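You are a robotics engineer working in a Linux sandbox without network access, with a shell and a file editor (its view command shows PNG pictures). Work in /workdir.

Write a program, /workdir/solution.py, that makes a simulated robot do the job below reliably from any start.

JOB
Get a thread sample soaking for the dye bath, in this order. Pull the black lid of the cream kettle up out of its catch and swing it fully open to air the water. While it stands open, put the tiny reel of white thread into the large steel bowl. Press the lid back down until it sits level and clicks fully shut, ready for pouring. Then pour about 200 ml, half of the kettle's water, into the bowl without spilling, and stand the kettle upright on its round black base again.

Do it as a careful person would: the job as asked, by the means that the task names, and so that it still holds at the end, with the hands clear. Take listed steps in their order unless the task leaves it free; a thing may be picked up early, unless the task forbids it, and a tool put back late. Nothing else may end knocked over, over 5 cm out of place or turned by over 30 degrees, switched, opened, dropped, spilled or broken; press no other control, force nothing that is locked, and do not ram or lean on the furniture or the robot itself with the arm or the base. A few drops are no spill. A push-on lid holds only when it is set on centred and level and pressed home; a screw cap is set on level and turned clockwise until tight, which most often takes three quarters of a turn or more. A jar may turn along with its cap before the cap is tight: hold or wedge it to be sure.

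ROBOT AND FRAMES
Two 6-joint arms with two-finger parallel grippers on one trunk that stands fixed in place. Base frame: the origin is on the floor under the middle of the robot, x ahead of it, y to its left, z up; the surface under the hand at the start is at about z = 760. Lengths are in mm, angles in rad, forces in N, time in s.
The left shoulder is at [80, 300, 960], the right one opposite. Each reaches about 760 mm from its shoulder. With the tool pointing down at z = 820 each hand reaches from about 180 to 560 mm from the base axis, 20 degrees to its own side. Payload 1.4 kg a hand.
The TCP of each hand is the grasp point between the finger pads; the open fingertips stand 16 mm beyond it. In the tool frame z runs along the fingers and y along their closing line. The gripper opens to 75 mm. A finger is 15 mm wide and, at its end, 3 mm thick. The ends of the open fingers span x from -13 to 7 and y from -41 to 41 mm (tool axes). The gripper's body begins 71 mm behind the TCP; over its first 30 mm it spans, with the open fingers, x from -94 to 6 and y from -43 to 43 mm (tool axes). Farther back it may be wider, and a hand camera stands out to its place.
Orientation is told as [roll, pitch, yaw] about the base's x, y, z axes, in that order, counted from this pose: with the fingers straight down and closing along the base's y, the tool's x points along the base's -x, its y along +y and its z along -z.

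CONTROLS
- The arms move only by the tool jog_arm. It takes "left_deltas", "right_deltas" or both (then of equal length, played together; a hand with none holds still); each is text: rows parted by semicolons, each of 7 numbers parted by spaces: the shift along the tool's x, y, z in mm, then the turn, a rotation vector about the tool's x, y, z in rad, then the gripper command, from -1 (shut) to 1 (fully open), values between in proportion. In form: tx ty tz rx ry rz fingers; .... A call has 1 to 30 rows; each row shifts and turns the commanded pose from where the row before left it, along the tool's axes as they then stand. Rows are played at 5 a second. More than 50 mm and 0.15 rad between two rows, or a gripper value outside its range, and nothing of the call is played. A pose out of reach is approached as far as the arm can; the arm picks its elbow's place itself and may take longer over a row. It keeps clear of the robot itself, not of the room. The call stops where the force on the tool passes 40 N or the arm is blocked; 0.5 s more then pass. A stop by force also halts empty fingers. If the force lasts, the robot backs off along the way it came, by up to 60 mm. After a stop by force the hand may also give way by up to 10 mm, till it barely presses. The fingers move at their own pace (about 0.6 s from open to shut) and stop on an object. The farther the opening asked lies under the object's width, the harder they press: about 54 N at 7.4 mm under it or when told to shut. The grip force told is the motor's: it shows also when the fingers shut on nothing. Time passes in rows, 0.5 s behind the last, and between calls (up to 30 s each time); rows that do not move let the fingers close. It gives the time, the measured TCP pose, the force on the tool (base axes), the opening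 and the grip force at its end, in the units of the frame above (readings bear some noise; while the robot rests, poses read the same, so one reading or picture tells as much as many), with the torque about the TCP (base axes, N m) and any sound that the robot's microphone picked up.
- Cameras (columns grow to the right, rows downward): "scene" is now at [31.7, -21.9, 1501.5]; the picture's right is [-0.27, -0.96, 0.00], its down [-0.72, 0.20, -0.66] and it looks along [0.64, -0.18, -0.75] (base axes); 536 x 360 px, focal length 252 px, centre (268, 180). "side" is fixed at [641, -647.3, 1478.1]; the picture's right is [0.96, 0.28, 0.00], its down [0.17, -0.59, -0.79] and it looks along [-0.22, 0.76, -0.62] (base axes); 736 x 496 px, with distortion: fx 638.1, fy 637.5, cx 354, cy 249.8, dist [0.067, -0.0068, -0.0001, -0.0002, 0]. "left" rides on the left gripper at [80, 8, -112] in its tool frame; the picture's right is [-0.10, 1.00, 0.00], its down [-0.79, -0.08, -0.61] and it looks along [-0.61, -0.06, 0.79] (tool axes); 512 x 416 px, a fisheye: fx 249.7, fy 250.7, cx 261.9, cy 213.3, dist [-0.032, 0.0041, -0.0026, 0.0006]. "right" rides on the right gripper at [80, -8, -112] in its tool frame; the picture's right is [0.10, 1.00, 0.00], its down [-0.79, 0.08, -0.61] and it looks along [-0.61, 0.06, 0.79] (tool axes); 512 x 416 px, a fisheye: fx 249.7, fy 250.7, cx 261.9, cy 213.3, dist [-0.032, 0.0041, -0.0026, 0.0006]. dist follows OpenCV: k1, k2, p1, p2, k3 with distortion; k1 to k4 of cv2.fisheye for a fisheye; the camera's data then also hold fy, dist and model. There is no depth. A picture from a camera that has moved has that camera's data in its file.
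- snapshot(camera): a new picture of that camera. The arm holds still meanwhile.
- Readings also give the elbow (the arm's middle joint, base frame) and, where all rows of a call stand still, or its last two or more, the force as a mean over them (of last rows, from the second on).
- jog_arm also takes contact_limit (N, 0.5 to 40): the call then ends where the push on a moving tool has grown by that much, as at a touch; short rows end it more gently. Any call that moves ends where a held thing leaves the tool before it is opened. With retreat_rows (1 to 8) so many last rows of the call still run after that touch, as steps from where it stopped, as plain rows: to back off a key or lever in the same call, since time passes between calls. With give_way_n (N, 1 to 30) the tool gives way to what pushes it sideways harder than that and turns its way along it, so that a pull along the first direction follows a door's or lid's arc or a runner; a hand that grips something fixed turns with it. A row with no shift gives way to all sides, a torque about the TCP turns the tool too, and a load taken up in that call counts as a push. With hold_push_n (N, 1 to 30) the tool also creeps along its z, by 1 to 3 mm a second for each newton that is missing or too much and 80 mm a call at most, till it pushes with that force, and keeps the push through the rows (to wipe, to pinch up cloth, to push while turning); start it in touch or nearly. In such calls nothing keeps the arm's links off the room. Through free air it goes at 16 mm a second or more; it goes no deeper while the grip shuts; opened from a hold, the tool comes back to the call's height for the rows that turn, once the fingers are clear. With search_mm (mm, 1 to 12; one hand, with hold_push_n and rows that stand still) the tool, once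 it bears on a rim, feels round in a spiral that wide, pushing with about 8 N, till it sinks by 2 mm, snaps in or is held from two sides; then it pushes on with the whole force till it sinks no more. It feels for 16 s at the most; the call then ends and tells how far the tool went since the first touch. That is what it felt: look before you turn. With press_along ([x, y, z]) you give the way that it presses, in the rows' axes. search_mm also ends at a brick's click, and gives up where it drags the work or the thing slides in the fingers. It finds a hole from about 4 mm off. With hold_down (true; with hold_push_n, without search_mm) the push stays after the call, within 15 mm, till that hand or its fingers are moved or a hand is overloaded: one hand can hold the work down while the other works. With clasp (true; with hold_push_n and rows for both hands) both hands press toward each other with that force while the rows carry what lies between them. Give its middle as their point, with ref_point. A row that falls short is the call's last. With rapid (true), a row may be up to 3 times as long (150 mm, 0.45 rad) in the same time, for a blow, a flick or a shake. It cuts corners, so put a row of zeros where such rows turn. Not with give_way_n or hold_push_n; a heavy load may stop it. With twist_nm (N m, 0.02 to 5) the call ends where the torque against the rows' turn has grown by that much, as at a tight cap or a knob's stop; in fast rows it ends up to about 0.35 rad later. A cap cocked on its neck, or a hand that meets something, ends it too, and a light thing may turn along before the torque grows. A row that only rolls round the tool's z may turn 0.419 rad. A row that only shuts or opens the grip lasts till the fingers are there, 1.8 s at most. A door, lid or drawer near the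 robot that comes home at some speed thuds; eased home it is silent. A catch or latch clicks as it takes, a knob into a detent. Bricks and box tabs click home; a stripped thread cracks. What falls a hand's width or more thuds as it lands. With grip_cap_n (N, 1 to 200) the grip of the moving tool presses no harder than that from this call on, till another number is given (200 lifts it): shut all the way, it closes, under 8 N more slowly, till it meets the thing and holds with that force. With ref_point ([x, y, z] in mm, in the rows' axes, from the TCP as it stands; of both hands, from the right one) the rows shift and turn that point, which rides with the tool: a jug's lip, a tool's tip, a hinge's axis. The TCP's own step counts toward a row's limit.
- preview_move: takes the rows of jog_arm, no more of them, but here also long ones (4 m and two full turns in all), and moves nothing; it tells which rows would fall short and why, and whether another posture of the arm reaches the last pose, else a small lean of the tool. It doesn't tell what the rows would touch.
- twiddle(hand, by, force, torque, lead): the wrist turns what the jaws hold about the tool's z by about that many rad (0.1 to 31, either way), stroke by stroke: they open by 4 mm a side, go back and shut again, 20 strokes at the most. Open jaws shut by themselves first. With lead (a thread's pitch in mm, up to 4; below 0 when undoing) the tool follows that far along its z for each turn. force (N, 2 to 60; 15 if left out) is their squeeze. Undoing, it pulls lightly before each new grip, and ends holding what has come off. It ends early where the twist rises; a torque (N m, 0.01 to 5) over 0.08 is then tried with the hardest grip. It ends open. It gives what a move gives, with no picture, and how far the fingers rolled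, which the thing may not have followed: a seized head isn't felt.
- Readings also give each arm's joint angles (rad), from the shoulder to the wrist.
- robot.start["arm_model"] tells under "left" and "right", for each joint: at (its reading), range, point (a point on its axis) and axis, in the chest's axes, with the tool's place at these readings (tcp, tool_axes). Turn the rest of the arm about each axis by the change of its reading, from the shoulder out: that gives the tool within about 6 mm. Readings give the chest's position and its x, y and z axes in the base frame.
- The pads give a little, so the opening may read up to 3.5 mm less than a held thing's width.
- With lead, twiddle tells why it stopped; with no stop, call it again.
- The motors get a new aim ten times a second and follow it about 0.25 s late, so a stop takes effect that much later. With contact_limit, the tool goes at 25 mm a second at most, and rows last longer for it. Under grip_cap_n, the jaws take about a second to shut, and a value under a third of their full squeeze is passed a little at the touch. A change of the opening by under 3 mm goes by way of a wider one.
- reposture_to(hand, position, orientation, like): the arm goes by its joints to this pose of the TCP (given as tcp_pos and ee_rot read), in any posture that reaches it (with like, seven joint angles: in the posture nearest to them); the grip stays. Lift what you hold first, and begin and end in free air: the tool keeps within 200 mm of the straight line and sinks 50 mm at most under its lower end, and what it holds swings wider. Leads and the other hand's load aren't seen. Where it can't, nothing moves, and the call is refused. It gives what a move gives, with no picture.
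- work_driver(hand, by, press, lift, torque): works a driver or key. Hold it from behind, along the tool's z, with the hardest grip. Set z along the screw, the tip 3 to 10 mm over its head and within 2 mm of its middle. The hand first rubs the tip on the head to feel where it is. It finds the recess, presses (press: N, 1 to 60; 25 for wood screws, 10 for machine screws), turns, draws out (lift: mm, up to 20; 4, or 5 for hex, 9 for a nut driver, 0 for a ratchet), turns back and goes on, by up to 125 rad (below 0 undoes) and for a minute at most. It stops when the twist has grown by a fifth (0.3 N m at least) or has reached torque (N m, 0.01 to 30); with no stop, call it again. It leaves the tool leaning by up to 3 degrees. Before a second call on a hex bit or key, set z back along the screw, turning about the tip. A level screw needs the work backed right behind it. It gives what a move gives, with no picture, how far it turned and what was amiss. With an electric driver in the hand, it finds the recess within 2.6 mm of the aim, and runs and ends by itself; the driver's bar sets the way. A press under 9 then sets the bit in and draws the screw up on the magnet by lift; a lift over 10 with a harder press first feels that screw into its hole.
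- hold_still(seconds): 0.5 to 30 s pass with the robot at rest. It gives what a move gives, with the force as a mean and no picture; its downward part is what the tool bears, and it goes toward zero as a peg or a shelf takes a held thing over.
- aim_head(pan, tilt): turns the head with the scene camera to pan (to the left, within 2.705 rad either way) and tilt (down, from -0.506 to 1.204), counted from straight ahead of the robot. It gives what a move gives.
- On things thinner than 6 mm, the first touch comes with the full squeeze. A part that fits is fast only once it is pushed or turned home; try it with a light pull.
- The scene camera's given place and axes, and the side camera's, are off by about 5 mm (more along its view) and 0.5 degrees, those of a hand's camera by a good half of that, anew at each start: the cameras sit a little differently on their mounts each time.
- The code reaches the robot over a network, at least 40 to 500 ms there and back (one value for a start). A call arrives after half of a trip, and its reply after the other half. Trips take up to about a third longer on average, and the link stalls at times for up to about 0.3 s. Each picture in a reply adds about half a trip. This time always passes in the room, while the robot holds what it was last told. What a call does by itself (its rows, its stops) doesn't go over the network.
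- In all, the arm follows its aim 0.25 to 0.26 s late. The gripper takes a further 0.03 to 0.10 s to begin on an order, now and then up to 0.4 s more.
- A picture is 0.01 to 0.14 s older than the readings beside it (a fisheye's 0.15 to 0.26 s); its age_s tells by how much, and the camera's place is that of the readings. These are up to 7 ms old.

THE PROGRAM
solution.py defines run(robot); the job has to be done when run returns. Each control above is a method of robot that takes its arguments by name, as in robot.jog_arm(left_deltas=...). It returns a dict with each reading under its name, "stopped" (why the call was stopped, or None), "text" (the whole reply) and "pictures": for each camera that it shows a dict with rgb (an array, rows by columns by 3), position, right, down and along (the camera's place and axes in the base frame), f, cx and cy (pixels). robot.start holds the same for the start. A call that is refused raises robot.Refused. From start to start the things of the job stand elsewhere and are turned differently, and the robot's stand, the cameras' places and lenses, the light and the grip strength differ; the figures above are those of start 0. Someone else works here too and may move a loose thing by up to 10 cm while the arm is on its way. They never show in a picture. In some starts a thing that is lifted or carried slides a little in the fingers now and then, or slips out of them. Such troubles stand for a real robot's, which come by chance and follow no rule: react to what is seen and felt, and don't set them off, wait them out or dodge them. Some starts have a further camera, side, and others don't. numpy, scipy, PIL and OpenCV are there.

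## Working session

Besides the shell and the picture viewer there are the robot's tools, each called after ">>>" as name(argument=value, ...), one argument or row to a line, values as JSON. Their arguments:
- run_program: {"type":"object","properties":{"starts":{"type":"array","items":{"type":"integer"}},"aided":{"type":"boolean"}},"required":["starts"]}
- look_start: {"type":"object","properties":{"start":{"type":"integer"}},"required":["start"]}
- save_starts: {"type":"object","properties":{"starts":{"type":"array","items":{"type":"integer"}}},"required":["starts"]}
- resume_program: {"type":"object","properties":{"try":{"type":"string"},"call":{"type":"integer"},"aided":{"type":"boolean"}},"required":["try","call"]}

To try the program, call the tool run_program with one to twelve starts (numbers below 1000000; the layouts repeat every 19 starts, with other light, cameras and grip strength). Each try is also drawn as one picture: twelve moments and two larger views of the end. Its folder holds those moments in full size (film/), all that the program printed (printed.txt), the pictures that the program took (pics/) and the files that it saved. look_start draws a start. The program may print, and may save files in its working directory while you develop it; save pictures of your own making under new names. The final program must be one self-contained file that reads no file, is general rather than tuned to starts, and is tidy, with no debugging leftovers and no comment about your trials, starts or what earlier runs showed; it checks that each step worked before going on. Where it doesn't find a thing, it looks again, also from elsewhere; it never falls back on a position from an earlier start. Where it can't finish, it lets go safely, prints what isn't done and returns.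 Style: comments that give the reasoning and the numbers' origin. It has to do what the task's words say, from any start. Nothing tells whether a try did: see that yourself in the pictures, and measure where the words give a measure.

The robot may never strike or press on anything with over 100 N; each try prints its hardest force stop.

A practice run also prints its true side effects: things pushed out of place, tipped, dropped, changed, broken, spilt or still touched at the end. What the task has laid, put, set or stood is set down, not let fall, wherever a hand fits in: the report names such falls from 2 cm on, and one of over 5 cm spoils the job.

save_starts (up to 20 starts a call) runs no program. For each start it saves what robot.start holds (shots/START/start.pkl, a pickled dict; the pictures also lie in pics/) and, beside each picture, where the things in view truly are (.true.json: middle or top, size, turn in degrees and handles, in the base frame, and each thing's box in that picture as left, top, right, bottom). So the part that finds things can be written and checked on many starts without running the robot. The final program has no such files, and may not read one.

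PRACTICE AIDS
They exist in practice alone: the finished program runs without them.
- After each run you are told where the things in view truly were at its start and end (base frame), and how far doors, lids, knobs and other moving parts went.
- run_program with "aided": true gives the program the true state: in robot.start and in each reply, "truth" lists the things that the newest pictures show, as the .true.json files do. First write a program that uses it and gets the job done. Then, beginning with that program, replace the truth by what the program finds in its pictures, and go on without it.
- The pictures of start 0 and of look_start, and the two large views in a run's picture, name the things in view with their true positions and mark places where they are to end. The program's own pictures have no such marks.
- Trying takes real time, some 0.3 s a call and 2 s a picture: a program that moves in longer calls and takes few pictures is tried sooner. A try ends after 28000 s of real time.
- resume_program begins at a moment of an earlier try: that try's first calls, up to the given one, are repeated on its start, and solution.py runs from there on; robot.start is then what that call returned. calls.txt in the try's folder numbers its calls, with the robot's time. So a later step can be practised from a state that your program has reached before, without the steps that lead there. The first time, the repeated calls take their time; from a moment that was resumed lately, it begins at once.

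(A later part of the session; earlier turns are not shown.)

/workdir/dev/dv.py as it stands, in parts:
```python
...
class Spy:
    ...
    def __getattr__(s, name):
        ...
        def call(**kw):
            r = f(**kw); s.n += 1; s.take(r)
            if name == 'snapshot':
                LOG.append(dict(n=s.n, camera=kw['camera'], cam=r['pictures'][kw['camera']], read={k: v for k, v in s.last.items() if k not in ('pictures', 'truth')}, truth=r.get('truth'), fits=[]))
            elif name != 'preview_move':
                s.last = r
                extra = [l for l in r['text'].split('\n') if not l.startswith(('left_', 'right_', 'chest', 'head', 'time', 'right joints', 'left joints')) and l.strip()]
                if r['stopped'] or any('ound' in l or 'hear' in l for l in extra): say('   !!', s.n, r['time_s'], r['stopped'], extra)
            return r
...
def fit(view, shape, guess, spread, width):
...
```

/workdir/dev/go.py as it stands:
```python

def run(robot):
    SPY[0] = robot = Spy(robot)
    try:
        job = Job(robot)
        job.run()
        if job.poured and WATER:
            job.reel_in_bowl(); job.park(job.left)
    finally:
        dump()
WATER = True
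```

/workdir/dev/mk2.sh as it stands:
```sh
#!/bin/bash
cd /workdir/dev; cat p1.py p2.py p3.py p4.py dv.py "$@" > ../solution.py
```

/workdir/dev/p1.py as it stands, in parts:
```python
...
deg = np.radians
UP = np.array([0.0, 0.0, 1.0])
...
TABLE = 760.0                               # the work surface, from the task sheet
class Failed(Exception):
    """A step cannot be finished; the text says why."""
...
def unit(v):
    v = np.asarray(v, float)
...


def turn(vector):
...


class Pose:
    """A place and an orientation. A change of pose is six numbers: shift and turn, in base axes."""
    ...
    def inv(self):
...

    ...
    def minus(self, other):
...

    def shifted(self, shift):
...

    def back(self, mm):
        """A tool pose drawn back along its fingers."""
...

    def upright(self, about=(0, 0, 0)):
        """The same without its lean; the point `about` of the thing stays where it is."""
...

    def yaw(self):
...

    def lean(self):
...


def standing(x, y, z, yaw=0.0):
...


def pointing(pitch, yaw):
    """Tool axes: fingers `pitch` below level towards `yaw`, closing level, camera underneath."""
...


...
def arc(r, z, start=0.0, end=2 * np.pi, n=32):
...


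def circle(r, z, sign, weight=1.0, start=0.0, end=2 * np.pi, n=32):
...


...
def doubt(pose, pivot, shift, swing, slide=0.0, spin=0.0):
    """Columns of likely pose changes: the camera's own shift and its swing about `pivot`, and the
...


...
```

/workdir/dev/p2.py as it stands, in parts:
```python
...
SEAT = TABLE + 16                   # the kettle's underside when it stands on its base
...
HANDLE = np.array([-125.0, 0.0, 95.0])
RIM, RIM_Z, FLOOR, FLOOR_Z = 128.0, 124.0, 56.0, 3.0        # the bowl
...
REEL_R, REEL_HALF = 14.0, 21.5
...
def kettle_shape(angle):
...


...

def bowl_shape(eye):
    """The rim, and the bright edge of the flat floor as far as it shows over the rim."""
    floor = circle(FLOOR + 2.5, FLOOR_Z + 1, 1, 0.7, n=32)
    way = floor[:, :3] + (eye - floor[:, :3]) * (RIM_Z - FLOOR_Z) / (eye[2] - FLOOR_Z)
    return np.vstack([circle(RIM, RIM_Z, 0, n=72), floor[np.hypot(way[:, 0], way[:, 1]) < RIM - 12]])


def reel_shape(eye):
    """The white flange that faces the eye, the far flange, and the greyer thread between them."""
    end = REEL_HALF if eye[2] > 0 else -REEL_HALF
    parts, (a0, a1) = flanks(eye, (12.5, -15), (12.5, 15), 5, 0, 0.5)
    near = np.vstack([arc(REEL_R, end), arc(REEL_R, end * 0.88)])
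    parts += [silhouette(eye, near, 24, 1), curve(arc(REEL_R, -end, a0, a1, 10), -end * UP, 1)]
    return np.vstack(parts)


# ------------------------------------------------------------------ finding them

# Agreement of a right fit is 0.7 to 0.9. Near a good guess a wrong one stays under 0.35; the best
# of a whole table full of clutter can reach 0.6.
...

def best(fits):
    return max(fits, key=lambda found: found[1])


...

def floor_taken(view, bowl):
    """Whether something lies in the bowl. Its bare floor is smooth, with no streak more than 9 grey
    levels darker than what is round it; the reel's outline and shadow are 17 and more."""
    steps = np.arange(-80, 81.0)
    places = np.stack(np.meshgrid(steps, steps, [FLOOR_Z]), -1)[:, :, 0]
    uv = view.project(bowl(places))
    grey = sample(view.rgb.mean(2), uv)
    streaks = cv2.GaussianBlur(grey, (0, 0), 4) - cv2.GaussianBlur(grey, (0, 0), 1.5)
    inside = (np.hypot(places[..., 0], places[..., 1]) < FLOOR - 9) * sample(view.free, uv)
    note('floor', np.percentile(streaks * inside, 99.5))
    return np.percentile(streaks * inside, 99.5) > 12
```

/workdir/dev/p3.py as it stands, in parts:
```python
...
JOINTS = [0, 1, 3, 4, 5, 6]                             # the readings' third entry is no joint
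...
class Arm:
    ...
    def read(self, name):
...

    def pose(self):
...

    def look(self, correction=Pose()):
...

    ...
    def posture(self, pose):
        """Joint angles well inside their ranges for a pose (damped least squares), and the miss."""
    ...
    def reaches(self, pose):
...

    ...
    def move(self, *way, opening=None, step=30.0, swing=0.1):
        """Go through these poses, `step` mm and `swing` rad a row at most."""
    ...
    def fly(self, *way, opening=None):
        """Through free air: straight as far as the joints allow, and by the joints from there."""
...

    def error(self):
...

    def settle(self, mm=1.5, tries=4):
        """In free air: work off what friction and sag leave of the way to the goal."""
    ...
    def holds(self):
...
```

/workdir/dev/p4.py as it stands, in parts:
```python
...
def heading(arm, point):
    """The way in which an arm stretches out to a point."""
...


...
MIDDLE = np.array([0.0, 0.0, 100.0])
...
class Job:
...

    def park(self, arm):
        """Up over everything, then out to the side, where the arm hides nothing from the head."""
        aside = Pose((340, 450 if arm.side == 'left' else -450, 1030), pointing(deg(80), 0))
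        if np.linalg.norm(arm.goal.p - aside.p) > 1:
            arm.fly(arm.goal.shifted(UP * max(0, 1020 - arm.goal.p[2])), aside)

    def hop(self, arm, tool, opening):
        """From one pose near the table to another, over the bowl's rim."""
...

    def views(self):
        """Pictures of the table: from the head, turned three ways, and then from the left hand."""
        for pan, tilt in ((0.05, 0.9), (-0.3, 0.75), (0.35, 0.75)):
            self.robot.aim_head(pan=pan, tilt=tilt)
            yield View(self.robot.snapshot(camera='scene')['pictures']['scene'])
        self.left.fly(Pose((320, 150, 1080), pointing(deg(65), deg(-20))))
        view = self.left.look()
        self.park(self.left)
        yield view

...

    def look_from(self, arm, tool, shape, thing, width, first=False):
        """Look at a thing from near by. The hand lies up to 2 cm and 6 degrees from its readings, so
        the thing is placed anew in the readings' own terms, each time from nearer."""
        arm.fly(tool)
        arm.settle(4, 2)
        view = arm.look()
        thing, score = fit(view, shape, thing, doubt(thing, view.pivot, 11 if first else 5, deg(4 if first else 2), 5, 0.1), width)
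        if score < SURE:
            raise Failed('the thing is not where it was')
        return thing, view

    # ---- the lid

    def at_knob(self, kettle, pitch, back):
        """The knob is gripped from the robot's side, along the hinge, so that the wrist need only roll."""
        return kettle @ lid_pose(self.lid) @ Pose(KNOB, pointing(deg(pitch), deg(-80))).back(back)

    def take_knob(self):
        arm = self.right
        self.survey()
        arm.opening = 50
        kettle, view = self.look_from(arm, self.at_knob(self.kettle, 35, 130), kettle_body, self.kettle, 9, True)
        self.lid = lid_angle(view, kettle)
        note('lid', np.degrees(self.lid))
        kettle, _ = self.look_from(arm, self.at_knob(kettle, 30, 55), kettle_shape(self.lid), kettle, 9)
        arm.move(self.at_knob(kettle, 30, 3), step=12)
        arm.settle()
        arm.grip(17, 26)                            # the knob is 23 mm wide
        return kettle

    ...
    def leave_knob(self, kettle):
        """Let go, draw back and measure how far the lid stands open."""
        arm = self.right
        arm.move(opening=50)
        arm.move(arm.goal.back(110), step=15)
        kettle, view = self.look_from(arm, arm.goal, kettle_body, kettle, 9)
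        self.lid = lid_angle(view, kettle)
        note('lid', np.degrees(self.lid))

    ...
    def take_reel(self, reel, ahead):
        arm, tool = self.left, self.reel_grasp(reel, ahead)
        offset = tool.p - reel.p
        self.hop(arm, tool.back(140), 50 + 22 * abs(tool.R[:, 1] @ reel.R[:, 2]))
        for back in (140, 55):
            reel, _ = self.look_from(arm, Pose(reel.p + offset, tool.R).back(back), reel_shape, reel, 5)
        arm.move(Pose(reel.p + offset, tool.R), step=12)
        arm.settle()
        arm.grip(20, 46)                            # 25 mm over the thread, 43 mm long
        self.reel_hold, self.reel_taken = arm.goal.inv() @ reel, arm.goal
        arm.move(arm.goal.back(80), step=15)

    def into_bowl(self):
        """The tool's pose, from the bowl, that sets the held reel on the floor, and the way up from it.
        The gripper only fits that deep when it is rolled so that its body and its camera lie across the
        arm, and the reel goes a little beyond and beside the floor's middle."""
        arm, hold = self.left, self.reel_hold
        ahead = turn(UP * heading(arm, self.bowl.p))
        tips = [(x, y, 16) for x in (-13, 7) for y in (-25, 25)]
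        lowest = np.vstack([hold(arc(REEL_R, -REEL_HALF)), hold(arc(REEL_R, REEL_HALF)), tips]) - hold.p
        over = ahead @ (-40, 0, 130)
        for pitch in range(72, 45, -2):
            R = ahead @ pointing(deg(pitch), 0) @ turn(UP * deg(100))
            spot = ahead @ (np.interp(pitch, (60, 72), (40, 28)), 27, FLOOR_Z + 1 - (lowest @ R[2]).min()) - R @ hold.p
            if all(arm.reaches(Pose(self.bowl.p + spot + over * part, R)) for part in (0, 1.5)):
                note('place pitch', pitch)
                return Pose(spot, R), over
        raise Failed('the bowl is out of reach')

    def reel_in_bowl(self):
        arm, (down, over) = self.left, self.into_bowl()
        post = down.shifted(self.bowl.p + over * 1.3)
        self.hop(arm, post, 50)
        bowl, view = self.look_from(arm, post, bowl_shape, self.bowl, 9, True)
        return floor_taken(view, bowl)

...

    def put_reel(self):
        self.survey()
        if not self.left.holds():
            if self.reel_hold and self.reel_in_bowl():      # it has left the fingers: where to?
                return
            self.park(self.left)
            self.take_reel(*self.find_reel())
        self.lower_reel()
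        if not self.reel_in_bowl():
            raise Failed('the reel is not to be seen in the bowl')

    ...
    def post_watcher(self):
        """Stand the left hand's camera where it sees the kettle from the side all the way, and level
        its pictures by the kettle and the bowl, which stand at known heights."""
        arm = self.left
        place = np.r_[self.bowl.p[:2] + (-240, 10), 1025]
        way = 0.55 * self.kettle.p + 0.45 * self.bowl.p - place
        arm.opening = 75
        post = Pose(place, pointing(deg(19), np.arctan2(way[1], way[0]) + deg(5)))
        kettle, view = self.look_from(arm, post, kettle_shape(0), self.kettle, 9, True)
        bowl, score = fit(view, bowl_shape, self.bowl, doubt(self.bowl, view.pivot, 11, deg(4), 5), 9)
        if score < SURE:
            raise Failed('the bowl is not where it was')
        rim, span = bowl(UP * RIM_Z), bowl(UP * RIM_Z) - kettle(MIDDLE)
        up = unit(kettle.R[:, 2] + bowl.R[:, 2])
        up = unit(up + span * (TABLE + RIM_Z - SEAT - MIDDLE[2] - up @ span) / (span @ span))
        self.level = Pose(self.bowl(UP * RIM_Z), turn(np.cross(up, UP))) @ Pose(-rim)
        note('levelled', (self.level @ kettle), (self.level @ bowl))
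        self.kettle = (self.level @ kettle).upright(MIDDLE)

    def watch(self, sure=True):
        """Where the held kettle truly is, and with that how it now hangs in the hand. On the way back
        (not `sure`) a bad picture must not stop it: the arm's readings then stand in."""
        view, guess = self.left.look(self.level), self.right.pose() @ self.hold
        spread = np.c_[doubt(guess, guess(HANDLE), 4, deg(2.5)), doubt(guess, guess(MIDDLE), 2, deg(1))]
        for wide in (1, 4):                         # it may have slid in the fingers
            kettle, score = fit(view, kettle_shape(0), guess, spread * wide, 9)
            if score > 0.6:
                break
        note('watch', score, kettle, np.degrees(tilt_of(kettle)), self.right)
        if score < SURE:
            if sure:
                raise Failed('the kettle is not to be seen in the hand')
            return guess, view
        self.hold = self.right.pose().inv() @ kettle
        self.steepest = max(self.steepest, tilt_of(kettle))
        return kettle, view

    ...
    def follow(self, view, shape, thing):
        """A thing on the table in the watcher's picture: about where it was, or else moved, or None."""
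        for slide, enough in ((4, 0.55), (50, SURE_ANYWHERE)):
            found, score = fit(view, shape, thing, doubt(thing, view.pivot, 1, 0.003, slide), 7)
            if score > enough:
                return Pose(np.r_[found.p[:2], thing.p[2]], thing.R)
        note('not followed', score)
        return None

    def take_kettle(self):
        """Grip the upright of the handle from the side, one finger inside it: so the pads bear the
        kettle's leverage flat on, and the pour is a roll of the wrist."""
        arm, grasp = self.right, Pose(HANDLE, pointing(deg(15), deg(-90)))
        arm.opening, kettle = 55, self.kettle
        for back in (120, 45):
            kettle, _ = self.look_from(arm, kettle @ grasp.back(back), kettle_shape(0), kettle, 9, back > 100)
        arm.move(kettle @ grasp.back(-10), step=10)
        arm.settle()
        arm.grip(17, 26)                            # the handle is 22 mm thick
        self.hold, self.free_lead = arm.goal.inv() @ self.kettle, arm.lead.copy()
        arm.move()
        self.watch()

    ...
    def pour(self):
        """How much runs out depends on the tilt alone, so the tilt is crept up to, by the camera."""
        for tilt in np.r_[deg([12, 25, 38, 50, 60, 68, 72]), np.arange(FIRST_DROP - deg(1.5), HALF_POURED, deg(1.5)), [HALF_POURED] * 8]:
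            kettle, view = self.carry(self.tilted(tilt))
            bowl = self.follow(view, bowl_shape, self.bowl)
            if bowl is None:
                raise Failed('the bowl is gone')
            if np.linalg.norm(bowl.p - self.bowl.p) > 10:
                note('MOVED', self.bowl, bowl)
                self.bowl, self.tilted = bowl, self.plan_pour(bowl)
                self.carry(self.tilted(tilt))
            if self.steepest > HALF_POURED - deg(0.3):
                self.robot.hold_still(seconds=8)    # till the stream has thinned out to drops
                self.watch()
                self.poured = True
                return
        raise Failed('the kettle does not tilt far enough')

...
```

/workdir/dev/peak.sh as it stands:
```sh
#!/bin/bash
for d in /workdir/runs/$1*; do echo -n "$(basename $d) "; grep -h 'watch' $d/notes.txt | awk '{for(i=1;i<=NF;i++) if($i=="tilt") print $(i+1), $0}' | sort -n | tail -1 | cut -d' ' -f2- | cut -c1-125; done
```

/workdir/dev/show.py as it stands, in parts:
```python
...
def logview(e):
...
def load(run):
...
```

```bash
cd /workdir/dev; for s in 3 6 7 8; do echo == $s; grep -v -E 'fit #|watch' ../runs/022_start$s/notes.txt | cut -c1-150 | awk 'NR<=22' ; done
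```

```text
== 3
#6 t=8 survey 0.90 0.66 <[ 597.4 -143.4  782.7] [ 0.1  0.3 89.3]> <[ 748.7 -183.9  755.5] [-0.1  0.3 -0.3]>
#8 t=14 survey 0.91 0.65 <[ 596.  -142.5  784.2] [-0.1  0.2 89.3]> <[ 726.5 -474.5  763.2] [ 0.1 -0.3  0.4]>
#10 t=20 survey 0.91 0.71 <[ 597.8 -142.9  783.9] [ 0.   0.3 89.5]> <[729.5 584.8 756.7] [-0.1  0.2  0.1]>
#13 t=30 survey 0.82 0.62 <[ 623.  -147.9  778.5] [  0.1   0.2 103.3]> <[925.8 -84.  787.6] [-0.5 -1.8  0.9]>
#13 t=30 TROUBLE open the lid the kettle or the bowl is not to be seen
#15 t=36 survey 0.90 0.66 <[ 597.5 -143.3  782.8] [ 0.1  0.3 89.5]> <[ 748.6 -183.   755.7] [-0.1  0.3 -0.2]>
#17 t=42 survey 0.92 0.61 <[ 596.1 -142.4  784.2] [-0.1  0.3 89.5]> <[ 879.2 -483.2  757. ] [-0.1  0.2 -0.2]>
#19 t=49 survey 0.92 0.70 <[ 597.7 -142.9  784. ] [ 0.   0.3 89.6]> <[ 746.  -178.2  755.7] [-0.   0.4  0.2]>
#22 t=59 survey 0.84 0.60 <[ 621.6 -146.9  778.2] [  0.1   0.1 105.8]> <[927.  -93.3 788. ] [-0.5 -1.8  0.7]>
#22 t=59 TROUBLE open the lid the kettle or the bowl is not to be seen
#24 t=65 survey 0.90 0.65 <[ 597.5 -143.2  782.8] [ 0.1  0.3 89.5]> <[ 749.9 -183.9  754.7] [-0.1  0.4 -0.2]>
#26 t=72 survey 0.92 0.65 <[ 595.9 -142.5  783.1] [-0.1  0.3 89.5]> <[ 753.7 -186.9  755.2] [ 0.1  0.3 -0.1]>
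#28 t=78 survey 0.91 0.68 <[ 597.8 -142.9  783.9] [-0.   0.3 89.6]> <[732.9 588.1 758.6] [0.1 0.2 0.1]>
#31 t=89 survey 0.89 0.61 <[ 616.6 -144.5  780.8] [  0.    0.2 102.1]> <[921.3 -83.  785.6] [-0.5 -1.6  0.6]>
#31 t=89 TROUBLE open the lid the kettle or the bowl is not to be seen
#33 t=94 survey 0.90 0.64 <[ 597.5 -143.3  782.7] [ 0.   0.3 89.3]> <[ 752.6 -186.4  753.1] [ 0.1  0.4 -0.1]>
#35 t=100 survey 0.93 0.65 <[ 595.4 -142.3  783.8] [-0.1  0.3 89.5]> <[ 726.4 -477.2  760.8] [ 0.2 -0.2  0.3]>
#37 t=106 survey 0.91 0.65 <[ 598.  -142.9  783.9] [-0.   0.3 89.6]> <[728.4 586.6 755.9] [-0.   0.3  0.1]>
#40 t=117 survey 0.84 0.64 <[ 620.  -146.9  779. ] [  0.2   0.1 150.1]> <[926.8 -85.9 787.6] [-0.3 -1.9  0.8]>
#40 t=117 TROUBLE open the lid the kettle or the bowl is not to be seen
#42 t=123 survey 0.90 0.63 <[ 597.8 -143.3  782.4] [ 0.1  0.3 89.5]> <[ 750.9 -183.1  754.4] [-0.1  0.4 -0.2]>
#44 t=130 survey 0.91 0.65 <[ 596.3 -142.6  782.8] [-0.1  0.2 89.4]> <[ 753.4 -187.4  754. ] [ 0.1  0.4 -0.1]>
== 6
#6 t=8 survey 0.95 0.94 <[ 546.9 -184.4  782.4] [-0.   0.2 90.2]> <[593.7  82.8 761.2] [-0.3 -0.1 -0.2]>
#8 t=15 lid 0.00
#17 t=31 TROUBLE open the lid a pose is out of reach
#21 t=38 survey 0.94 0.68 <[ 551.3 -189.1  779.9] [ 0.1  0.3 96.8]> <[658.9 541.8 756.7] [-0.   0.3 -0. ]>
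#23 t=44 survey 0.93 0.69 <[ 551.3 -188.5  781.1] [ 0.   0.3 96.7]> <[ 707.8 -225.5  750. ] [ 0.2  0.6 -0.1]>
#25 t=50 survey 0.95 0.94 <[ 551.8 -189.9  780. ] [ 0.2  0.2 97. ]> <[593.4  82.1 762.1] [-0.3 -0.1 -0.3]>
#28 t=60 lid 79.00
#39 t=78 TROUBLE open the lid a pose is out of reach
#43 t=84 survey 0.95 0.71 <[ 551.2 -189.3  779.6] [ 0.2  0.2 98. ]> <[666.4 542.5 763.6] [ 0.1 -0.2 -0.1]>
#45 t=91 survey 0.93 0.67 <[ 551.6 -188.7  780.5] [ 0.1  0.2 97.7]> <[ 702.6 -228.1  754.6] [-0.   0.4 -0. ]>
#47 t=97 survey 0.94 0.94 <[ 551.7 -190.3  779.9] [ 0.2  0.2 98.2]> <[593.2  82.1 762.3] [-0.2 -0.2 -0.3]>
#51 t=106 lid 79.00
#64 t=125 lid 79.00
#68 t=132 survey 0.94 0.73 <[ 549.6 -189.4  780.4] [  0.2   0.3 100. ]> <[664.5 540.6 761. ] [-0.  -0.  -0.1]>
#72 t=142 reel? [408. 157. 790.] 0.77 <[408.8 172.5 774.7] [ 0.5 -0.4 -3.3]>
#82 t=156 place pitch 50
#86 t=164 short [left [685.1 541.  928.7] err [0. 0. 0.] [0. 0. 0.] lag [0. 0. 0.] [0. 0. 0.] F [3.1 0.6 0.3] op 25.2]
#86 t=164 TROUBLE put the reel into the bowl a pose is out of reach
#90 t=170 survey 0.93 0.75 <[ 548.9 -189.   781.8] [ -0.    0.4 100.1]> <[667.3 537.4 757.9] [-0.2  0.   0.1]>
#90 t=170 place pitch 50
#94 t=181 TROUBLE put the reel into the bowl the thing is not where it was
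#98 t=189 survey 0.93 0.77 <[ 549.  -189.1  781.7] [  0.    0.4 100.1]> <[667.8 537.3 757.8] [-0.3 -0.1  0.1]>
== 7
#6 t=8 survey 0.93 0.70 <[ 609.  -136.6  783.2] [-0.3  0.1 89.6]> <[734.6 575.4 763.7] [ 0.2 -0.1  0.2]>
#8 t=14 survey 0.95 0.74 <[ 612.2 -139.4  782.4] [-0.1  0.3 89.5]> <[ 771.5 -180.2  754.5] [-0.6  0.4 -0.9]>
#11 t=23 lid 0.00
#22 t=40 lid 80.00
#26 t=48 survey 0.94 0.69 <[ 608.4 -137.4  783.9] [-0.3  0.1 90.4]> <[727.7 571.5 763.7] [ 0.2 -0.1  0.1]>
#28 t=55 survey 0.92 0.68 <[ 613.1 -140.2  781.2] [-0.1  0.  90.4]> <[ 771.8 -188.3  752. ] [ 0.1  0.5 -0.1]>
#30 t=62 survey 0.94 0.75 <[ 607.3 -134.7  782.4] [-0.2 -0.  90.5]> <[741.6 595.  758.5] [-0.1  0.   0.1]>
#34 t=72 reel? [462.  40. 790.] 0.91 <[454.9  32.3 775.7] [-0.1  0.5 -1.4]>
#41 t=81 TROUBLE put the reel into the bowl the thing is not where it was
#45 t=88 survey 0.93 0.70 <[ 608.7 -137.5  783.5] [-0.3  0.1 90.4]> <[ 737.5 -469.   759.6] [ 0.  -0.  -0.1]>
#47 t=95 survey 0.92 0.68 <[ 613.5 -140.3  780.9] [-0.1 -0.1 90.3]> <[ 892.4 -488.3  763.2] [-0.3 -0.1 -0.3]>
#49 t=101 survey 0.94 0.75 <[ 607.  -134.5  782.9] [-0.2  0.  90.5]> <[748.3 597.  751.7] [-0.2  0.4  0.1]>
#53 t=111 reel? [378. -53. 790.] 0.89 <[392.  -12.9 778.9] [-0.1  0.3 -2.7]>
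#63 t=125 TROUBLE put the reel into the bowl the bowl is out of reach
#67 t=133 survey 0.92 0.74 <[ 608.4 -137.3  783.3] [-0.3  0.2 90.4]> <[734.9 573.3 760.3] [-0. -0. -0.]>
#67 t=133 TROUBLE put the reel into the bowl the bowl is out of reach
#69 t=141 survey 0.93 0.76 <[ 608.4 -137.3  783.3] [-0.3  0.2 90.4]> <[731.1 569.7 765.7] [ 0.3 -0.2 -0. ]>
#69 t=141 TROUBLE put the reel into the bowl the bowl is out of reach
#71 t=148 survey 0.92 0.74 <[ 608.4 -137.3  783.2] [-0.3  0.2 90.4]> <[730.3 569.1 765.2] [ 0.2 -0.3  0. ]>
#71 t=148 TROUBLE put the reel into the bowl the bowl is out of reach
#73 t=155 survey 0.92 0.75 <[ 608.4 -137.3  783.3] [-0.3  0.2 90.4]> <[729.9 570.1 766.1] [ 0.3 -0.2 -0. ]>
#73 t=155 TROUBLE put the reel into the bowl the bowl is out of reach
== 8
#6 t=8 survey 0.93 0.93 <[ 603.8 -138.9  785. ] [-0.1  0.3 90. ]> <[627.4 117.8 766.4] [-0.1 -0.4 -0.1]>
#10 t=17 lid 0.00
#22 t=34 lid 80.00
#26 t=42 survey 0.93 0.92 <[ 604.4 -140.1  783.8] [ 0.1  0.2 89.4]> <[627.4 117.8 766.5] [-0.1 -0.4 -0.1]>
#30 t=50 reel? [423. 322. 790.] 0.80 <[427.9 324.7 792.6] [ 1.3 -1.2  2.4]>
#43 t=67 place pitch 66
#49 t=77 short [left [635.2 136.5 961. ] err [0. 0. 0.] [0. 0. 0.] lag [0. 0. 0.] [0. 0. 0.] F [-4.1  1.8 -0.6] op 24.6]
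#49 t=77 TROUBLE put the reel into the bowl a pose is out of reach
#51 t=78 short [left [626.9 139.7 950.5] err [0. 0. 0.] [0. 0. 0.] lag [0. 0. 0.] [0. 0. 0.] F [-9.4  3.4 -2.5] op 24.6]
#54 t=81 survey 0.93 0.92 <[ 604.4 -140.1  783.8] [ 0.1  0.2 89.4]> <[627.4 117.8 766.5] [-0.1 -0.4 -0.1]>
#54 t=81 place pitch 66
#58 t=94 short [left [639.2 138.1 956.1] err [0. 0. 0.] [0. 0. 0.] lag [0. 0. 0.] [0. 0. 0.] F [-5.   0.8  0.8] op 24.6]
#58 t=94 TROUBLE put the reel into the bowl a pose is out of reach
#60 t=96 short [left [635.1 139.3 945.8] err [0. 0. 0.] [0. 0. 0.] lag [0. 0. 0.] [0. 0. 0.] F [ 1.3  0.  -0.5] op 24.6]
#63 t=98 survey 0.93 0.71 <[ 604.4 -140.2  783.8] [ 0.1  0.2 89.3]> <[ 747.9 -111.2  756.1] [0.2 0.2 0. ]>
#65 t=104 survey 0.92 0.91 <[ 603.2 -140.2  784.6] [-0.1  0.2 89.4]> <[628.3 117.8 764.6] [-0.1 -0.3 -0.1]>
#65 t=104 place pitch 66
#70 t=117 short [left [636.7 135.1 964.6] err [0. 0. 0.] [0. 0. 0.] lag [0. 0. 0.] [0. 0. 0.] F [-5.1  2.3 -1.4] op 24.6]
#70 t=117 TROUBLE put the reel into the bowl a pose is out of reach
#72 t=119 short [left [628.9 137.6 951.1] err [0. 0. 0.] [0. 0. 0.] lag [0. 0. 0.] [0. 0. 0.] F [-5.7  4.  -1.9] op 24.6]
#72 t=119 TROUBLE clear the hands it found no way there; nothing moved
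#74 t=121 short [left [628.4 137.7 948.4] err [0. 0. 0.] [0. 0. 0.] lag [0. 0. 0.] [0. 0. 0.] F [ 0.4 -0.3 -2.3] op 24.6]
```

```bash
cd /workdir/dev; sed -n '44,51p' ../runs/022_start8/calls.txt; grep -E 'fit #4[4-9]' ../runs/022_start8/notes.txt; sed -n '9,19p' ../runs/022_start6/calls.txt | tr '\n' ';'; python - <<'E'
import pickle,numpy as np
for r,ns in(('022_start8',range(40,50)),('022_start6',range(8,22))):
  for e in pickle.load(open(f'/workdir/runs/{r}/log.pkl','rb')):
    if e['n'] in ns and e['camera']!='scene': d=e['read']; s=e['camera']; print(e['n'],d[s+'_tcp_pos'],d[s+'_ee_rot'],d[s+'_joint angles'])
E
```

```text
44 72.5 s jog_arm
45 73.3 s jog_arm
46 74.1 s jog_arm
47 74.9 s jog_arm
48 75.0 s snapshot
49 76.7 s jog_arm
50 77.7 s jog_arm
51 78.5 s jog_arm
      fit #48 bowl_shape 0.6 [ 18.8 -12.4  12. ] [-1.8 -5.8 -0.2]
9 17.7 s jog_arm;10 18.5 s jog_arm;11 18.6 s snapshot;12 21.3 s jog_arm;13 22.1 s jog_arm;14 23.1 s jog_arm;15 28.6 s jog_arm;16 29.6 s jog_arm;17 31.4 s jog_arm;18 32.4 s jog_arm;19 36.4 s jog_arm;48 [605.8, 150.8, 991.9] [0.412, 0.072, -2.04] [0.349, 0.867, 0.0, 0.632, 1.225, 1.587, -1.71]
8 [440.7, -190.5, 1074.0] [0.007, -0.956, 0.173] [0.318, -0.169, 0.0, 1.868, 0.492, 1.684, 0.084]
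11 [513.6, -180.4, 1052.2] [0.15, -1.143, 0.042] [0.271, -0.009, 0.0, 1.951, 0.051, 1.628, 0.094]
```

```bash
cd /workdir/dev; cat > t22.py <<'E'
exec(open('p1.py').read()+open('p2.py').read()+open('p3.py').read()+open('p4.py').read())
import pickle,json,sys
np.set_printoptions(precision=2,suppress=True,linewidth=200)
def note(*a): pass
class R: pass
def job(s):
    r=R(); r.start=pickle.load(open(f'/workdir/shots/{s}/start.pkl','rb')); return Job(r)
def margin(arm,pose):
    q,miss=arm.posture(pose); lo,hi=np.array(arm.robot.start['arm_model'][arm.side]['range'])[JOINTS].T
    m=np.minimum(q[JOINTS]-lo,hi-q[JOINTS]); arm.readings[arm.side+'_joint angles']=q
    return f'{m.min():.2f}j{m.argmin()}'+(f'!{miss:.0f}' if miss>1 else '')
if __name__=='__main__':
  for x in (510,560,610):
    for y in (-90,-140,-190):
        J=job(0); k=standing(x,y,SEAT,np.pi/2); o=[]
        for lid in (0,40,82):
            J.lid=deg(lid)
            o.append(' '.join(margin(J.right,J.at_knob(k,p,b)) for p,b in (((35,130),(30,55),(30,3),(30,113)) if lid!=40 else ((30,3),))))
        g=Pose(HANDLE, pointing(deg(15), deg(-90))); J=job(0)
        o.append(' '.join(margin(J.right,k@g.back(b)) for b in (120,45,-10)))
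        print(x,y,' | '.join(o))
  J=job(0); J.lid=deg(82); print(J.right.posture(J.at_knob(standing(560,-190,SEAT,np.pi/2),30,113)))
E
python t22.py
```

```text
510 -90 0.99j3 1.13j2 1.21j4 1.09j2 | 0.95j2 | 0.35j2 0.36j3 0.42j3 0.30j2 | 0.15j2 0.39j2 0.47j3
510 -140 1.01j3 1.03j2 1.12j2 0.99j2 | 0.92j2 | 0.30j3 0.34j3 0.41j3 0.28j3 | 0.09j2 0.34j2 0.44j3
510 -190 1.02j3 0.96j2 1.04j2 0.92j2 | 0.92j2 | 0.22j3 0.32j3 0.40j3 0.22j3 | 0.08j2 0.33j2 0.44j3
560 -90 1.02j3 1.23j4 1.26j4 1.19j4 | 1.16j2 | 0.37j3 0.40j3 0.49j3 0.33j3 | 0.32j2 0.53j3 0.58j3
560 -140 1.05j3 1.20j2 1.32j2 1.13j2 | 1.12j2 | 0.35j3 0.40j3 0.48j3 0.31j3 | 0.27j2 0.51j3 0.55j3
560 -190 1.06j3 1.13j2 1.24j2 1.06j2 | 1.07j4 | 0.32j3 0.39j3 0.48j3 0.29j3 | 0.27j2 0.50j3 0.55j3
610 -90 1.02j3 1.28j4 1.31j4 1.25j3 | 1.29j4 | 0.42j3 0.47j3 0.57j3 0.38j3 | 0.51j2 0.63j3 0.69j3
610 -140 1.05j3 1.36j3 1.39j3 1.28j3 | 1.18j4 | 0.41j3 0.47j3 0.57j3 0.37j3 | 0.47j2 0.60j3 0.67j3
610 -190 1.07j3 1.34j2 1.42j3 1.23j2 | 1.07j4 | 0.41j3 0.47j3 0.57j3 0.37j3 | 0.46j2 0.60j3 0.67j3
(array([-0.48,  0.23,  0.  ,  2.43, -1.25,  0.55,  1.49]), np.float64(0.28041574965736105))
```

```bash
cd /workdir/dev; python - <<'E'
def sub(s,a,b):
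    assert s.count(a)==1,(s.count(a),a); return s.replace(a,b)
def between(s,a,b,new):
    i=s.index(a); j=s.index(b,i) if b else len(s); return s[:i]+new+s[j:]
s=open('p2.py').read()
s=between(s,'def bowl_shape','def reel_shape','''def bowl_shape(eye):
    """The bright rim, and the edge of the flat floor as far as it shows over the rim."""
    floor = circle(FLOOR + 2, FLOOR_Z + 1, 1, 0.7, n=32)
    way = floor[:, :3] + (eye - floor[:, :3]) * (RIM_Z - FLOOR_Z) / (eye[2] - FLOOR_Z)
    return np.vstack([circle(RIM, RIM_Z, 1, n=72), floor[np.hypot(way[:, 0], way[:, 1]) < RIM - 12]])


def near_bowl(eye):
    """From near by, part of the rim lies before brighter things. This is for a bowl that is found
    already: a ring of either sign would fit too much clutter."""
    edges = bowl_shape(eye)
    edges[edges[:, 2] == RIM_Z, 9] = 0
    return edges


''')
open('p2.py','w').write(s)
s=open('p4.py').read()
s=between(s,'    def park','    def views','''    def hop(self, arm, tool, opening=None):
        """From one pose to another, high enough to pass over the bowl's rim."""
        arm.fly(*[pose.shifted(UP * max(0, 950 - pose.p[2])) for pose in (arm.goal, tool)], tool, opening=opening)

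    def park(self, arm):
        """Out to the side, where the arm hides nothing from the head."""
        aside = Pose((340, 450 if arm.side == 'left' else -450, 1030), pointing(deg(80), 0))
        if np.linalg.norm(arm.goal.p - aside.p) > 1:
            self.hop(arm, aside)

''')
s=between(s,'    def into_bowl','    def put_reel','''    def into_bowl(self, bowl):
        """The tool's pose that sets the held reel on the bowl's floor, and the way up from there. The
        gripper only fits that deep when it is rolled so that its body and its camera lie across the
        arm, and the reel goes a little beyond and beside the floor's middle."""
        arm, hold = self.left, self.reel_hold
        ahead = bowl @ standing(0, 0, 0, heading(arm, bowl.p) - bowl.yaw())
        tips = [(x, y, 16) for x in (-13, 7) for y in (-16, 16)]
        lowest = np.vstack([hold(arc(REEL_R, -REEL_HALF)), hold(arc(REEL_R, REEL_HALF)), tips]) - hold.p
        over = ahead.R @ (-40, 0, 130)
        for pitch in range(72, 49, -2):
            R = pointing(deg(pitch), 0) @ turn(UP * deg(100))
            spot = np.r_[np.interp(pitch, (60, 72), (40, 28)), 27, FLOOR_Z + 1 - (lowest @ R[2]).min()]
            down = ahead @ Pose(spot - R @ hold.p, R)
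            if all(arm.reaches(down.shifted(over * part)) for part in (0, 1.4)):
                note('place pitch', pitch)
                return down, over
        raise Failed('the bowl is out of reach')

    def over_bowl(self, opening):
        """Bring the left hand over the bowl; gives the bowl as it is seen from there, and the picture."""
        down, over = self.into_bowl(self.bowl)
        self.hop(self.left, down.shifted(over * 1.4), opening)
        return self.look_from(self.left, self.left.goal, near_bowl, self.bowl, 9, True)

    def lower_reel(self):
        arm, bowl = self.left, self.over_bowl(0)[0]
        down, over = self.into_bowl(bowl)
        down, over = self.into_bowl(self.look_from(arm, down.shifted(over), near_bowl, bowl, 9)[0])
        arm.move(down.shifted(over * 0.1), step=15)
        arm.settle(2, 2)
        arm.move(down, step=6)
        note('down', arm)
        if not arm.holds() or np.linalg.norm(arm.error()[:3]) > 15:
            raise Failed('the reel has not come down on the floor of the bowl')
        arm.move(opening=arm.read('opening') + 18)
        arm.move(down.shifted(over), step=15)

''')
s=s.replace('self.reel_hold and self.reel_in_bowl()','self.reel_hold and floor_taken(*self.over_bowl(50))').replace('if not self.reel_in_bowl():','if not floor_taken(*self.over_bowl(50)):')
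s=s.replace('fit(view, bowl_shape, self.bowl','fit(view, near_bowl, self.bowl').replace('self.follow(view, bowl_shape','self.follow(view, near_bowl')
open('p4.py','w').write(s)
s=open('p2.py').read(); s=sub(s,'def floor_taken(view, bowl)','def floor_taken(bowl, view)'); open('p2.py','w').write(s)
s=open('dv.py').read(); s=sub(s,"if r['stopped'] or any('ound' in l or 'hear' in l for l in extra)","if r['stopped'] or any('ound' in l or 'hear' in l or 'reach' in l for l in extra)"); open('dv.py','w').write(s)
s=open('go.py').read(); s=s.replace('job.reel_in_bowl()','job.over_bowl(75)'); open('go.py','w').write(s)
E
./mk2.sh go.py; grep -v -E 'fit #' ../runs/022_start9/notes.txt | awk '/levelled/{c++} c>=1' | grep -v watch | cut -c1-150; grep -B1 -E ' off ' ../runs/022_start9/notes.txt | grep watch | cut -c1-130
```

```text
#84 t=140 levelled <[ 561.6 -135.4  776. ] [ 0.9  2.1 92.1]> <[570.5 105.8 760.7] [-6.2 -0.6  0.8]>
#94 t=153 plan 15 0
#102 t=160 not followed 0.60
#102 t=160 TROUBLE pour and stand the kettle back the bowl is gone
#127 t=188 survey 0.94 0.91 <[ 548.5 -138.3  781.5] [ 0.1  0.3 91.9]> <[569.5 119.2 763.8] [-0.  -0.2 -0.1]>
#129 t=196 levelled <[ 585.3 -141.4  776.1] [-0.2  3.5 92.5]> <[569.6 105.6 760.8] [-6.3 -0.2  0.8]>
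#139 t=208 plan 15 0
#207 t=281 off [2.8 1.  0.9] [-0.5 -0.7  0.7]
#211 t=288 off [ 3.3  0.9 -2.3] [-2.6  0.4  1.3]
#211 t=288 TROUBLE pour and stand the kettle back the kettle does not sit on its base
#214 t=293 survey 0.93 0.91 <[ 548.7 -132.4  780.9] [ 0.1  0.  93.5]> <[569.3 119.1 764. ] [ 0.  -0.3 -0.1]>
#216 t=301 levelled <[ 580.1 -135.6  776. ] [ 0.1  2.9 93.9]> <[569.4 106.7 760.6] [-5.7 -0.2  0.8]>
#226 t=314 plan 15 0
#252 t=337 off [3.5 1.  2.4] [-0.1 -0.8 -0. ]
#256 t=344 off [ 4.2  0.7 -1. ] [-2.4  0.4  0.8]
#256 t=344 TROUBLE pour and stand the kettle back the kettle does not sit on its base
#259 t=349 survey 0.93 0.92 <[ 549.4 -133.1  781.7] [ 0.1  0.2 94.5]> <[569.4 119.2 763.9] [-0.  -0.3 -0.1]>
#261 t=357 levelled <[ 582.5 -137.2  776. ] [ 0.1  3.1 95. ]> <[569.5 107.2 760.6] [-5.6 -0.2  0.9]>
#269 t=368 plan 15 0
#295 t=391 off [ 5. -1.  3.] [-0.5 -0.5 -0.1]
#299 t=398 off [ 5.1 -0.9  0.1] [-2.5  0.4 -0.2]
#299 t=398 TROUBLE pour and stand the kettle back the kettle does not sit on its base
#302 t=403 survey 0.92 0.92 <[ 551.  -135.3  781.6] [ 0.1  0.3 94.4]> <[569.5 119.2 763.9] [-0.  -0.3 -0.1]>
#304 t=410 levelled <[ 575.6 -131.9  776. ] [ 0.5  2.6 94.9]> <[570.  105.4 760.8] [-6.4 -0.5  0.4]>
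#313 t=420 plan 15 0
#339 t=442 off [4.3 0.4 1.8] [0.  0.  0.1]
#343 t=450 off [ 4.3  0.1 -0.7] [-2.   0.7  0.8]
#344 t=453 place pitch 72
#347 t=459 floor 18.85
#207 t=281 watch 0.86 true [ 561.6 -135.6  778.9] tilt -2.20 lean -1.1 | fit-true [21.1  0.9 -2.1] [-2.8  0.4  0.6] | err [0.  2.3
#252 t=337 watch 0.85 true [ 563.6 -137.1  779.5] tilt -2.11 lean -1.7 | fit-true [15.5  1.6 -1.2] [-2.3  0.8  1. ] | err [1.3 1.3
#295 t=391 watch 0.85 true [ 565.1 -137.8  779.4] tilt -2.09 lean -1.5 | fit-true [16.9 -1.5 -0.5] [-2.7  0.8  0.5] | err [0.8 3.9
#339 t=442 watch 0.82 true [ 565.7 -138.   778.9] tilt -1.94 lean -1.4 | fit-true [ 8.2  7.2 -1.1] [-2.   1.2  0.7] | err [0. 3. 4
```

```bash
cd /workdir/dev; ./peak.sh 022; grep -E 'fit #(84|129) ' ../runs/022_start9/notes.txt; grep -h levelled ../runs/02*/notes.txt | cut -c1-130|head -10;  ./show.py 022_start9 129 --full --H=830
```

```text
022_start3 022_start4 #135 t=232 watch 0.71 true [577.3 -74.2 970.1] tilt 82.20 lean -0.6 | fit-true [ 6.6 -9.8  0.9] [-0.9  0.4  0.8] | err [-0.2 
022_start6 022_start7 022_start8 022_start9 #173 t=242 watch 0.69 true [ 542.6 -158.3  966.5] tilt 79.55 lean 0.2 | fit-true [20.3  7.4  0.3] [-3.6 -0.  -0.3] | err [-0.
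      fit #84 kettle_shape 0.83 [ 16.6  17.4 -26.9] [3.4 1.4 0.4]
      fit #84 bowl_shape 0.77 [ 2.1  1.5 -3.1] [-0.7 -0.   0.8]
      fit #129 kettle_shape 0.81 [ 16.5  16.8 -25.5] [3.  1.2 0.6]
      fit #129 bowl_shape 0.77 [-19.5   6.9   3.7] [0.2 1.2 0.8]
#94 t=186 levelled <[ 561.3 -131.8  776. ] [ 0.3  0.6 92.9]> <[581.6 127.4 760. ] [-0.9 -0.2 -1.7]>
#84 t=140 levelled <[606.3 -86.5 776. ] [ 0.3  0.3 87.4]> <[660.2 190.5 760. ] [-1.  -0.1  0.3]>
#97 t=174 levelled <[ 594.1 -132.3  776. ] [ 0.3  0.5 92.2]> <[631.5 110.1 760. ] [-0.3 -0.2  1.8]>
#76 t=147 levelled <[ 502.7 -133.2  776. ] [ 0.4  0.8 89.6]> <[513.2 109.8 760. ] [-0.9 -0.4 -1.1]>
#143 t=237 levelled <[ 504.4 -132.5  776. ] [ 0.3  0.6 90.9]> <[513.  109.6 760. ] [-1.  -0.3 -1.1]>
#85 t=141 levelled <[ 603.3 -139.4  776. ] [ 0.4  0.5 89.4]> <[640.6 110.8 760. ] [-1.  -0.2 -0.8]>
#79 t=148 levelled <[501.  -92.8 776. ] [ 0.4  0.5 91.1]> <[512.  176.2 760. ] [-1.2 -0.4 -0.4]>
#89 t=168 levelled <[567.2 -98.2 776. ] [ 0.4  0.3 91.5]> <[594.4 183.1 760. ] [-0.6 -0.2  2.8]>
#84 t=140 levelled <[ 561.6 -135.4  776. ] [ 0.9  2.1 92.1]> <[570.5 105.8 760.7] [-6.2 -0.6  0.8]>
#129 t=196 levelled <[ 585.3 -141.4  776.1] [-0.2  3.5 92.5]> <[569.6 105.6 760.8] [-6.3 -0.2  0.8]>
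```

View /tmp/a.png

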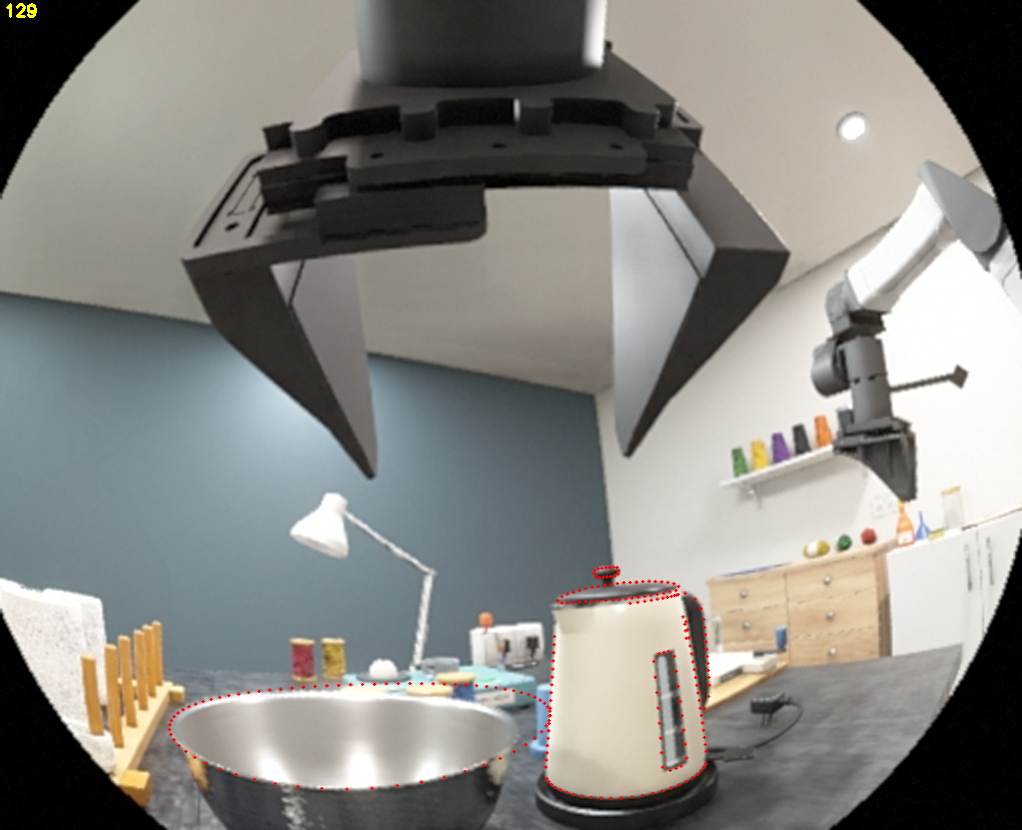

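```bash
cd /workdir/dev; cat > t23.py <<'E'
exec(open('show.py').read().split("if __name__")[0])
import re
def level(kettle,bowl,ref):
    rim, span = bowl(UP * RIM_Z), bowl(UP * RIM_Z) - kettle((0,0,100.))
    up = unit(kettle.R[:, 2] + bowl.R[:, 2])
    up = unit(up + span * (TABLE + RIM_Z - SEAT - 100 - up @ span) / (span @ span))
    return Pose(ref(UP * RIM_Z), turn(np.cross(up, UP))) @ Pose(-rim)
for d in sorted(glob.glob('/workdir/runs/02[0-9]*')):
    L=pickle.load(open(d+'/log.pkl','rb'))
    for e in L:
        F=e['fits']
        if e['camera']=='left' and len(F)==2 and F[0]['name']=='kettle_shape' and F[0]['spread'][0,0]>10 and 'bowl' in F[1]['name']:
            v=logview(e); K0,K,B0=Pose(*F[0]['guess']),Pose(*F[0]['pose']),Pose(*F[1]['guess'])
            g=K@K0.inv()@B0
            B,s=fit(v,bowl_shape,g,doubt(g,K((0,0,100.)),3,deg(1.5),6),9)
            Lv=level(K,B,B0); e3=lambda P:np.degrees(Rotation.from_matrix(P.R).as_euler('xyz'))[:2].round(1)
            print(d[-8:],e['n'],round(s,2),'moved',B.minus(g)[:3].round(0),'k',e3(Lv@K),'b',e3(Lv@B),'dist',round(np.linalg.norm((B.p-K.p))-np.linalg.norm(B0.p-K0.p),1))
E
python t23.py; ./show.py 022_start8 48 --full --H=500
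```

```text
0_start0 94 0.82 moved [-3. -1.  2.] k [0.3 0.4] b [-0.7 -0.2] dist -1.0
1_start1 84 0.68 moved [ 4. -1.  7.] k [0.1 1.3] b [-0.4  0.1] dist -0.9
_start16 97 0.75 moved [5. 2. 3.] k [0.3 0.5] b [ 0.1 -0.3] dist 2.1
_start17 76 0.82 moved [-1.  1.  3.] k [0.4 0.8] b [-0.8 -0.4] dist 0.8
_start17 143 0.79 moved [-1.  2.  2.] k [0.3 0.6] b [-0.7 -0.2] dist 1.3
1_start2 85 0.87 moved [-4.  1.  2.] k [0.3 0.4] b [-0.7 -0.2] dist 0.3
1_start5 79 0.8 moved [ 1. -2.  2.] k [0.4 0.5] b [-0.5 -0.4] dist -2.5
2_start4 89 0.77 moved [-2.  0.  2.] k [0.3 0.4] b [-0.7 -0.1] dist 0.0
2_start9 84 0.89 moved [-2.  1.  1.] k [0.3 0.2] b [-0.4 -0.3] dist 0.6
2_start9 129 0.85 moved [-2.  1.  3.] k [0.3 0.6] b [-0.6 -0.2] dist 0.5
2_start9 216 0.87 moved [-2.  0.  2.] k [0.4 0.4] b [-0.7 -0.3] dist 0.3
2_start9 261 0.86 moved [-4.  1.  2.] k [0.2 0.5] b [-0.6 -0.1] dist 0.8
2_start9 304 0.85 moved [-2. -0.  2.] k [0.4 0.3] b [-0.8 -0.3] dist -0.2
```

View /tmp/a.png

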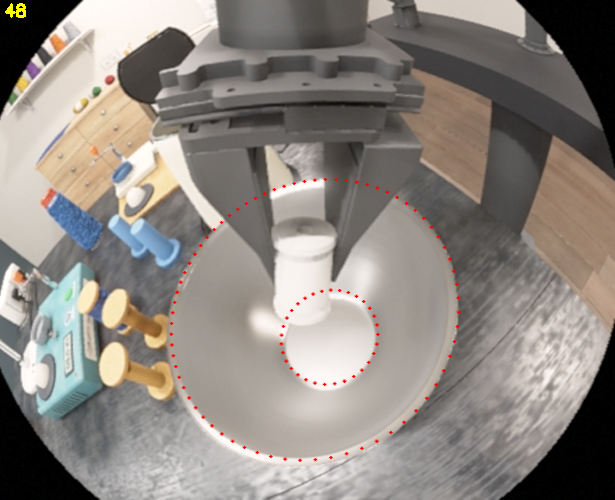

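```bash
cd /workdir/dev; cat > ed.py <<'E'
class F:
    def __init__(s,n): s.n=n; s.s=open(n).read()
    def sub(s,a,b,n=1):
        assert s.s.count(a)==n,(s.s.count(a),a); s.s=s.s.replace(a,b); return s
    def between(s,a,b,new):
        i=s.s.index(a); j=s.s.index(b,i) if b else len(s.s); s.s=s.s[:i]+new+s.s[j:]; return s
    def save(s): open(s.n,'w').write(s.s)
E
python - <<'E'
from ed import F
f=F('p2.py'); f.between('def near_bowl','def reel_shape','')
f.between('# Agreement of a right','def best','''# A right fit agrees by 0.7 to 0.95. Near a good guess a wrong one stays under 0.35, or 0.5 for the
# small reel on the streaky table; the best of a whole table full of clutter can reach 0.6 to 0.7.
SURE, SURE_ANYWHERE = 0.55, 0.72


''').save()
f=F('p4.py'); f.s=f.s.replace('near_bowl','bowl_shape')
f.between('    def look_from','    # ---- the lid','''    def look_from(self, arm, tool, shape, thing, first=False, width=9, enough=SURE):
        """Look at a thing from near by. The hand lies up to 2 cm and 6 degrees from its readings, so
        the thing is placed anew in the readings' own terms, each time from nearer."""
        arm.fly(tool)
        arm.settle(4, 2)
        view = arm.look()
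        thing, score = fit(view, shape, thing, doubt(thing, view.pivot, 11 if first else 5, deg(4 if first else 2), 5, 0.1), width)
        if score < enough:
            raise Failed('the thing is not where it was')
        return thing, view

''')
f.sub('kettle_body, self.kettle, 9, True)','kettle_body, self.kettle, True)')
f.sub('kettle_shape(self.lid), kettle, 9)','kettle_shape(self.lid), kettle)')
f.sub('arm.goal, kettle_body, kettle, 9)','arm.goal, kettle_body, kettle)')
f.sub('reel_shape, reel, 5)','reel_shape, reel, width=5)')
f.sub('bowl_shape, self.bowl, 9, True)','bowl_shape, self.bowl, True, enough=0.4)')
f.sub('bowl_shape, bowl, 9)[0])','bowl_shape, bowl, enough=0.4)[0])')
f.sub('kettle_shape(0), kettle, 9, back > 100)','kettle_shape(0), kettle, back > 100)')
f.between('        kettle, view = self.look_from(arm, post','    def watch','''        kettle, view = self.look_from(arm, post, kettle_shape(0), self.kettle, True)
        bowl = kettle @ self.kettle.inv() @ self.bowl
        bowl, score = fit(view, bowl_shape, bowl, doubt(bowl, kettle(MIDDLE), 3, deg(1.5), 6), 9)
        rim, span = bowl(UP * RIM_Z), bowl(UP * RIM_Z) - kettle(MIDDLE)
        up = unit(kettle.R[:, 2] + bowl.R[:, 2])
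        up = unit(up + span * (TABLE + RIM_Z - SEAT - MIDDLE[2] - up @ span) / (span @ span))
        self.level = Pose(self.bowl(UP * RIM_Z), turn(np.cross(up, UP))) @ Pose(-rim)
        note('levelled', score, (self.level @ kettle), (self.level @ bowl))
        if score < SURE or not self.poured and max((self.level @ thing).lean() for thing in (kettle, bowl)) > deg(2):
            raise Failed('the kettle and the bowl do not stand as they did')
        self.kettle = (self.level @ kettle).upright(MIDDLE)

''')
f.sub('((4, 0.55), (50, SURE_ANYWHERE))','((4, 0.5), (50, 0.6))')
f.sub('''        if score < SURE:
            if sure:''','''        if score < 0.5:
            if sure:''')
f.save()
E
./mk2.sh go.py
```

```text
(no output)
```

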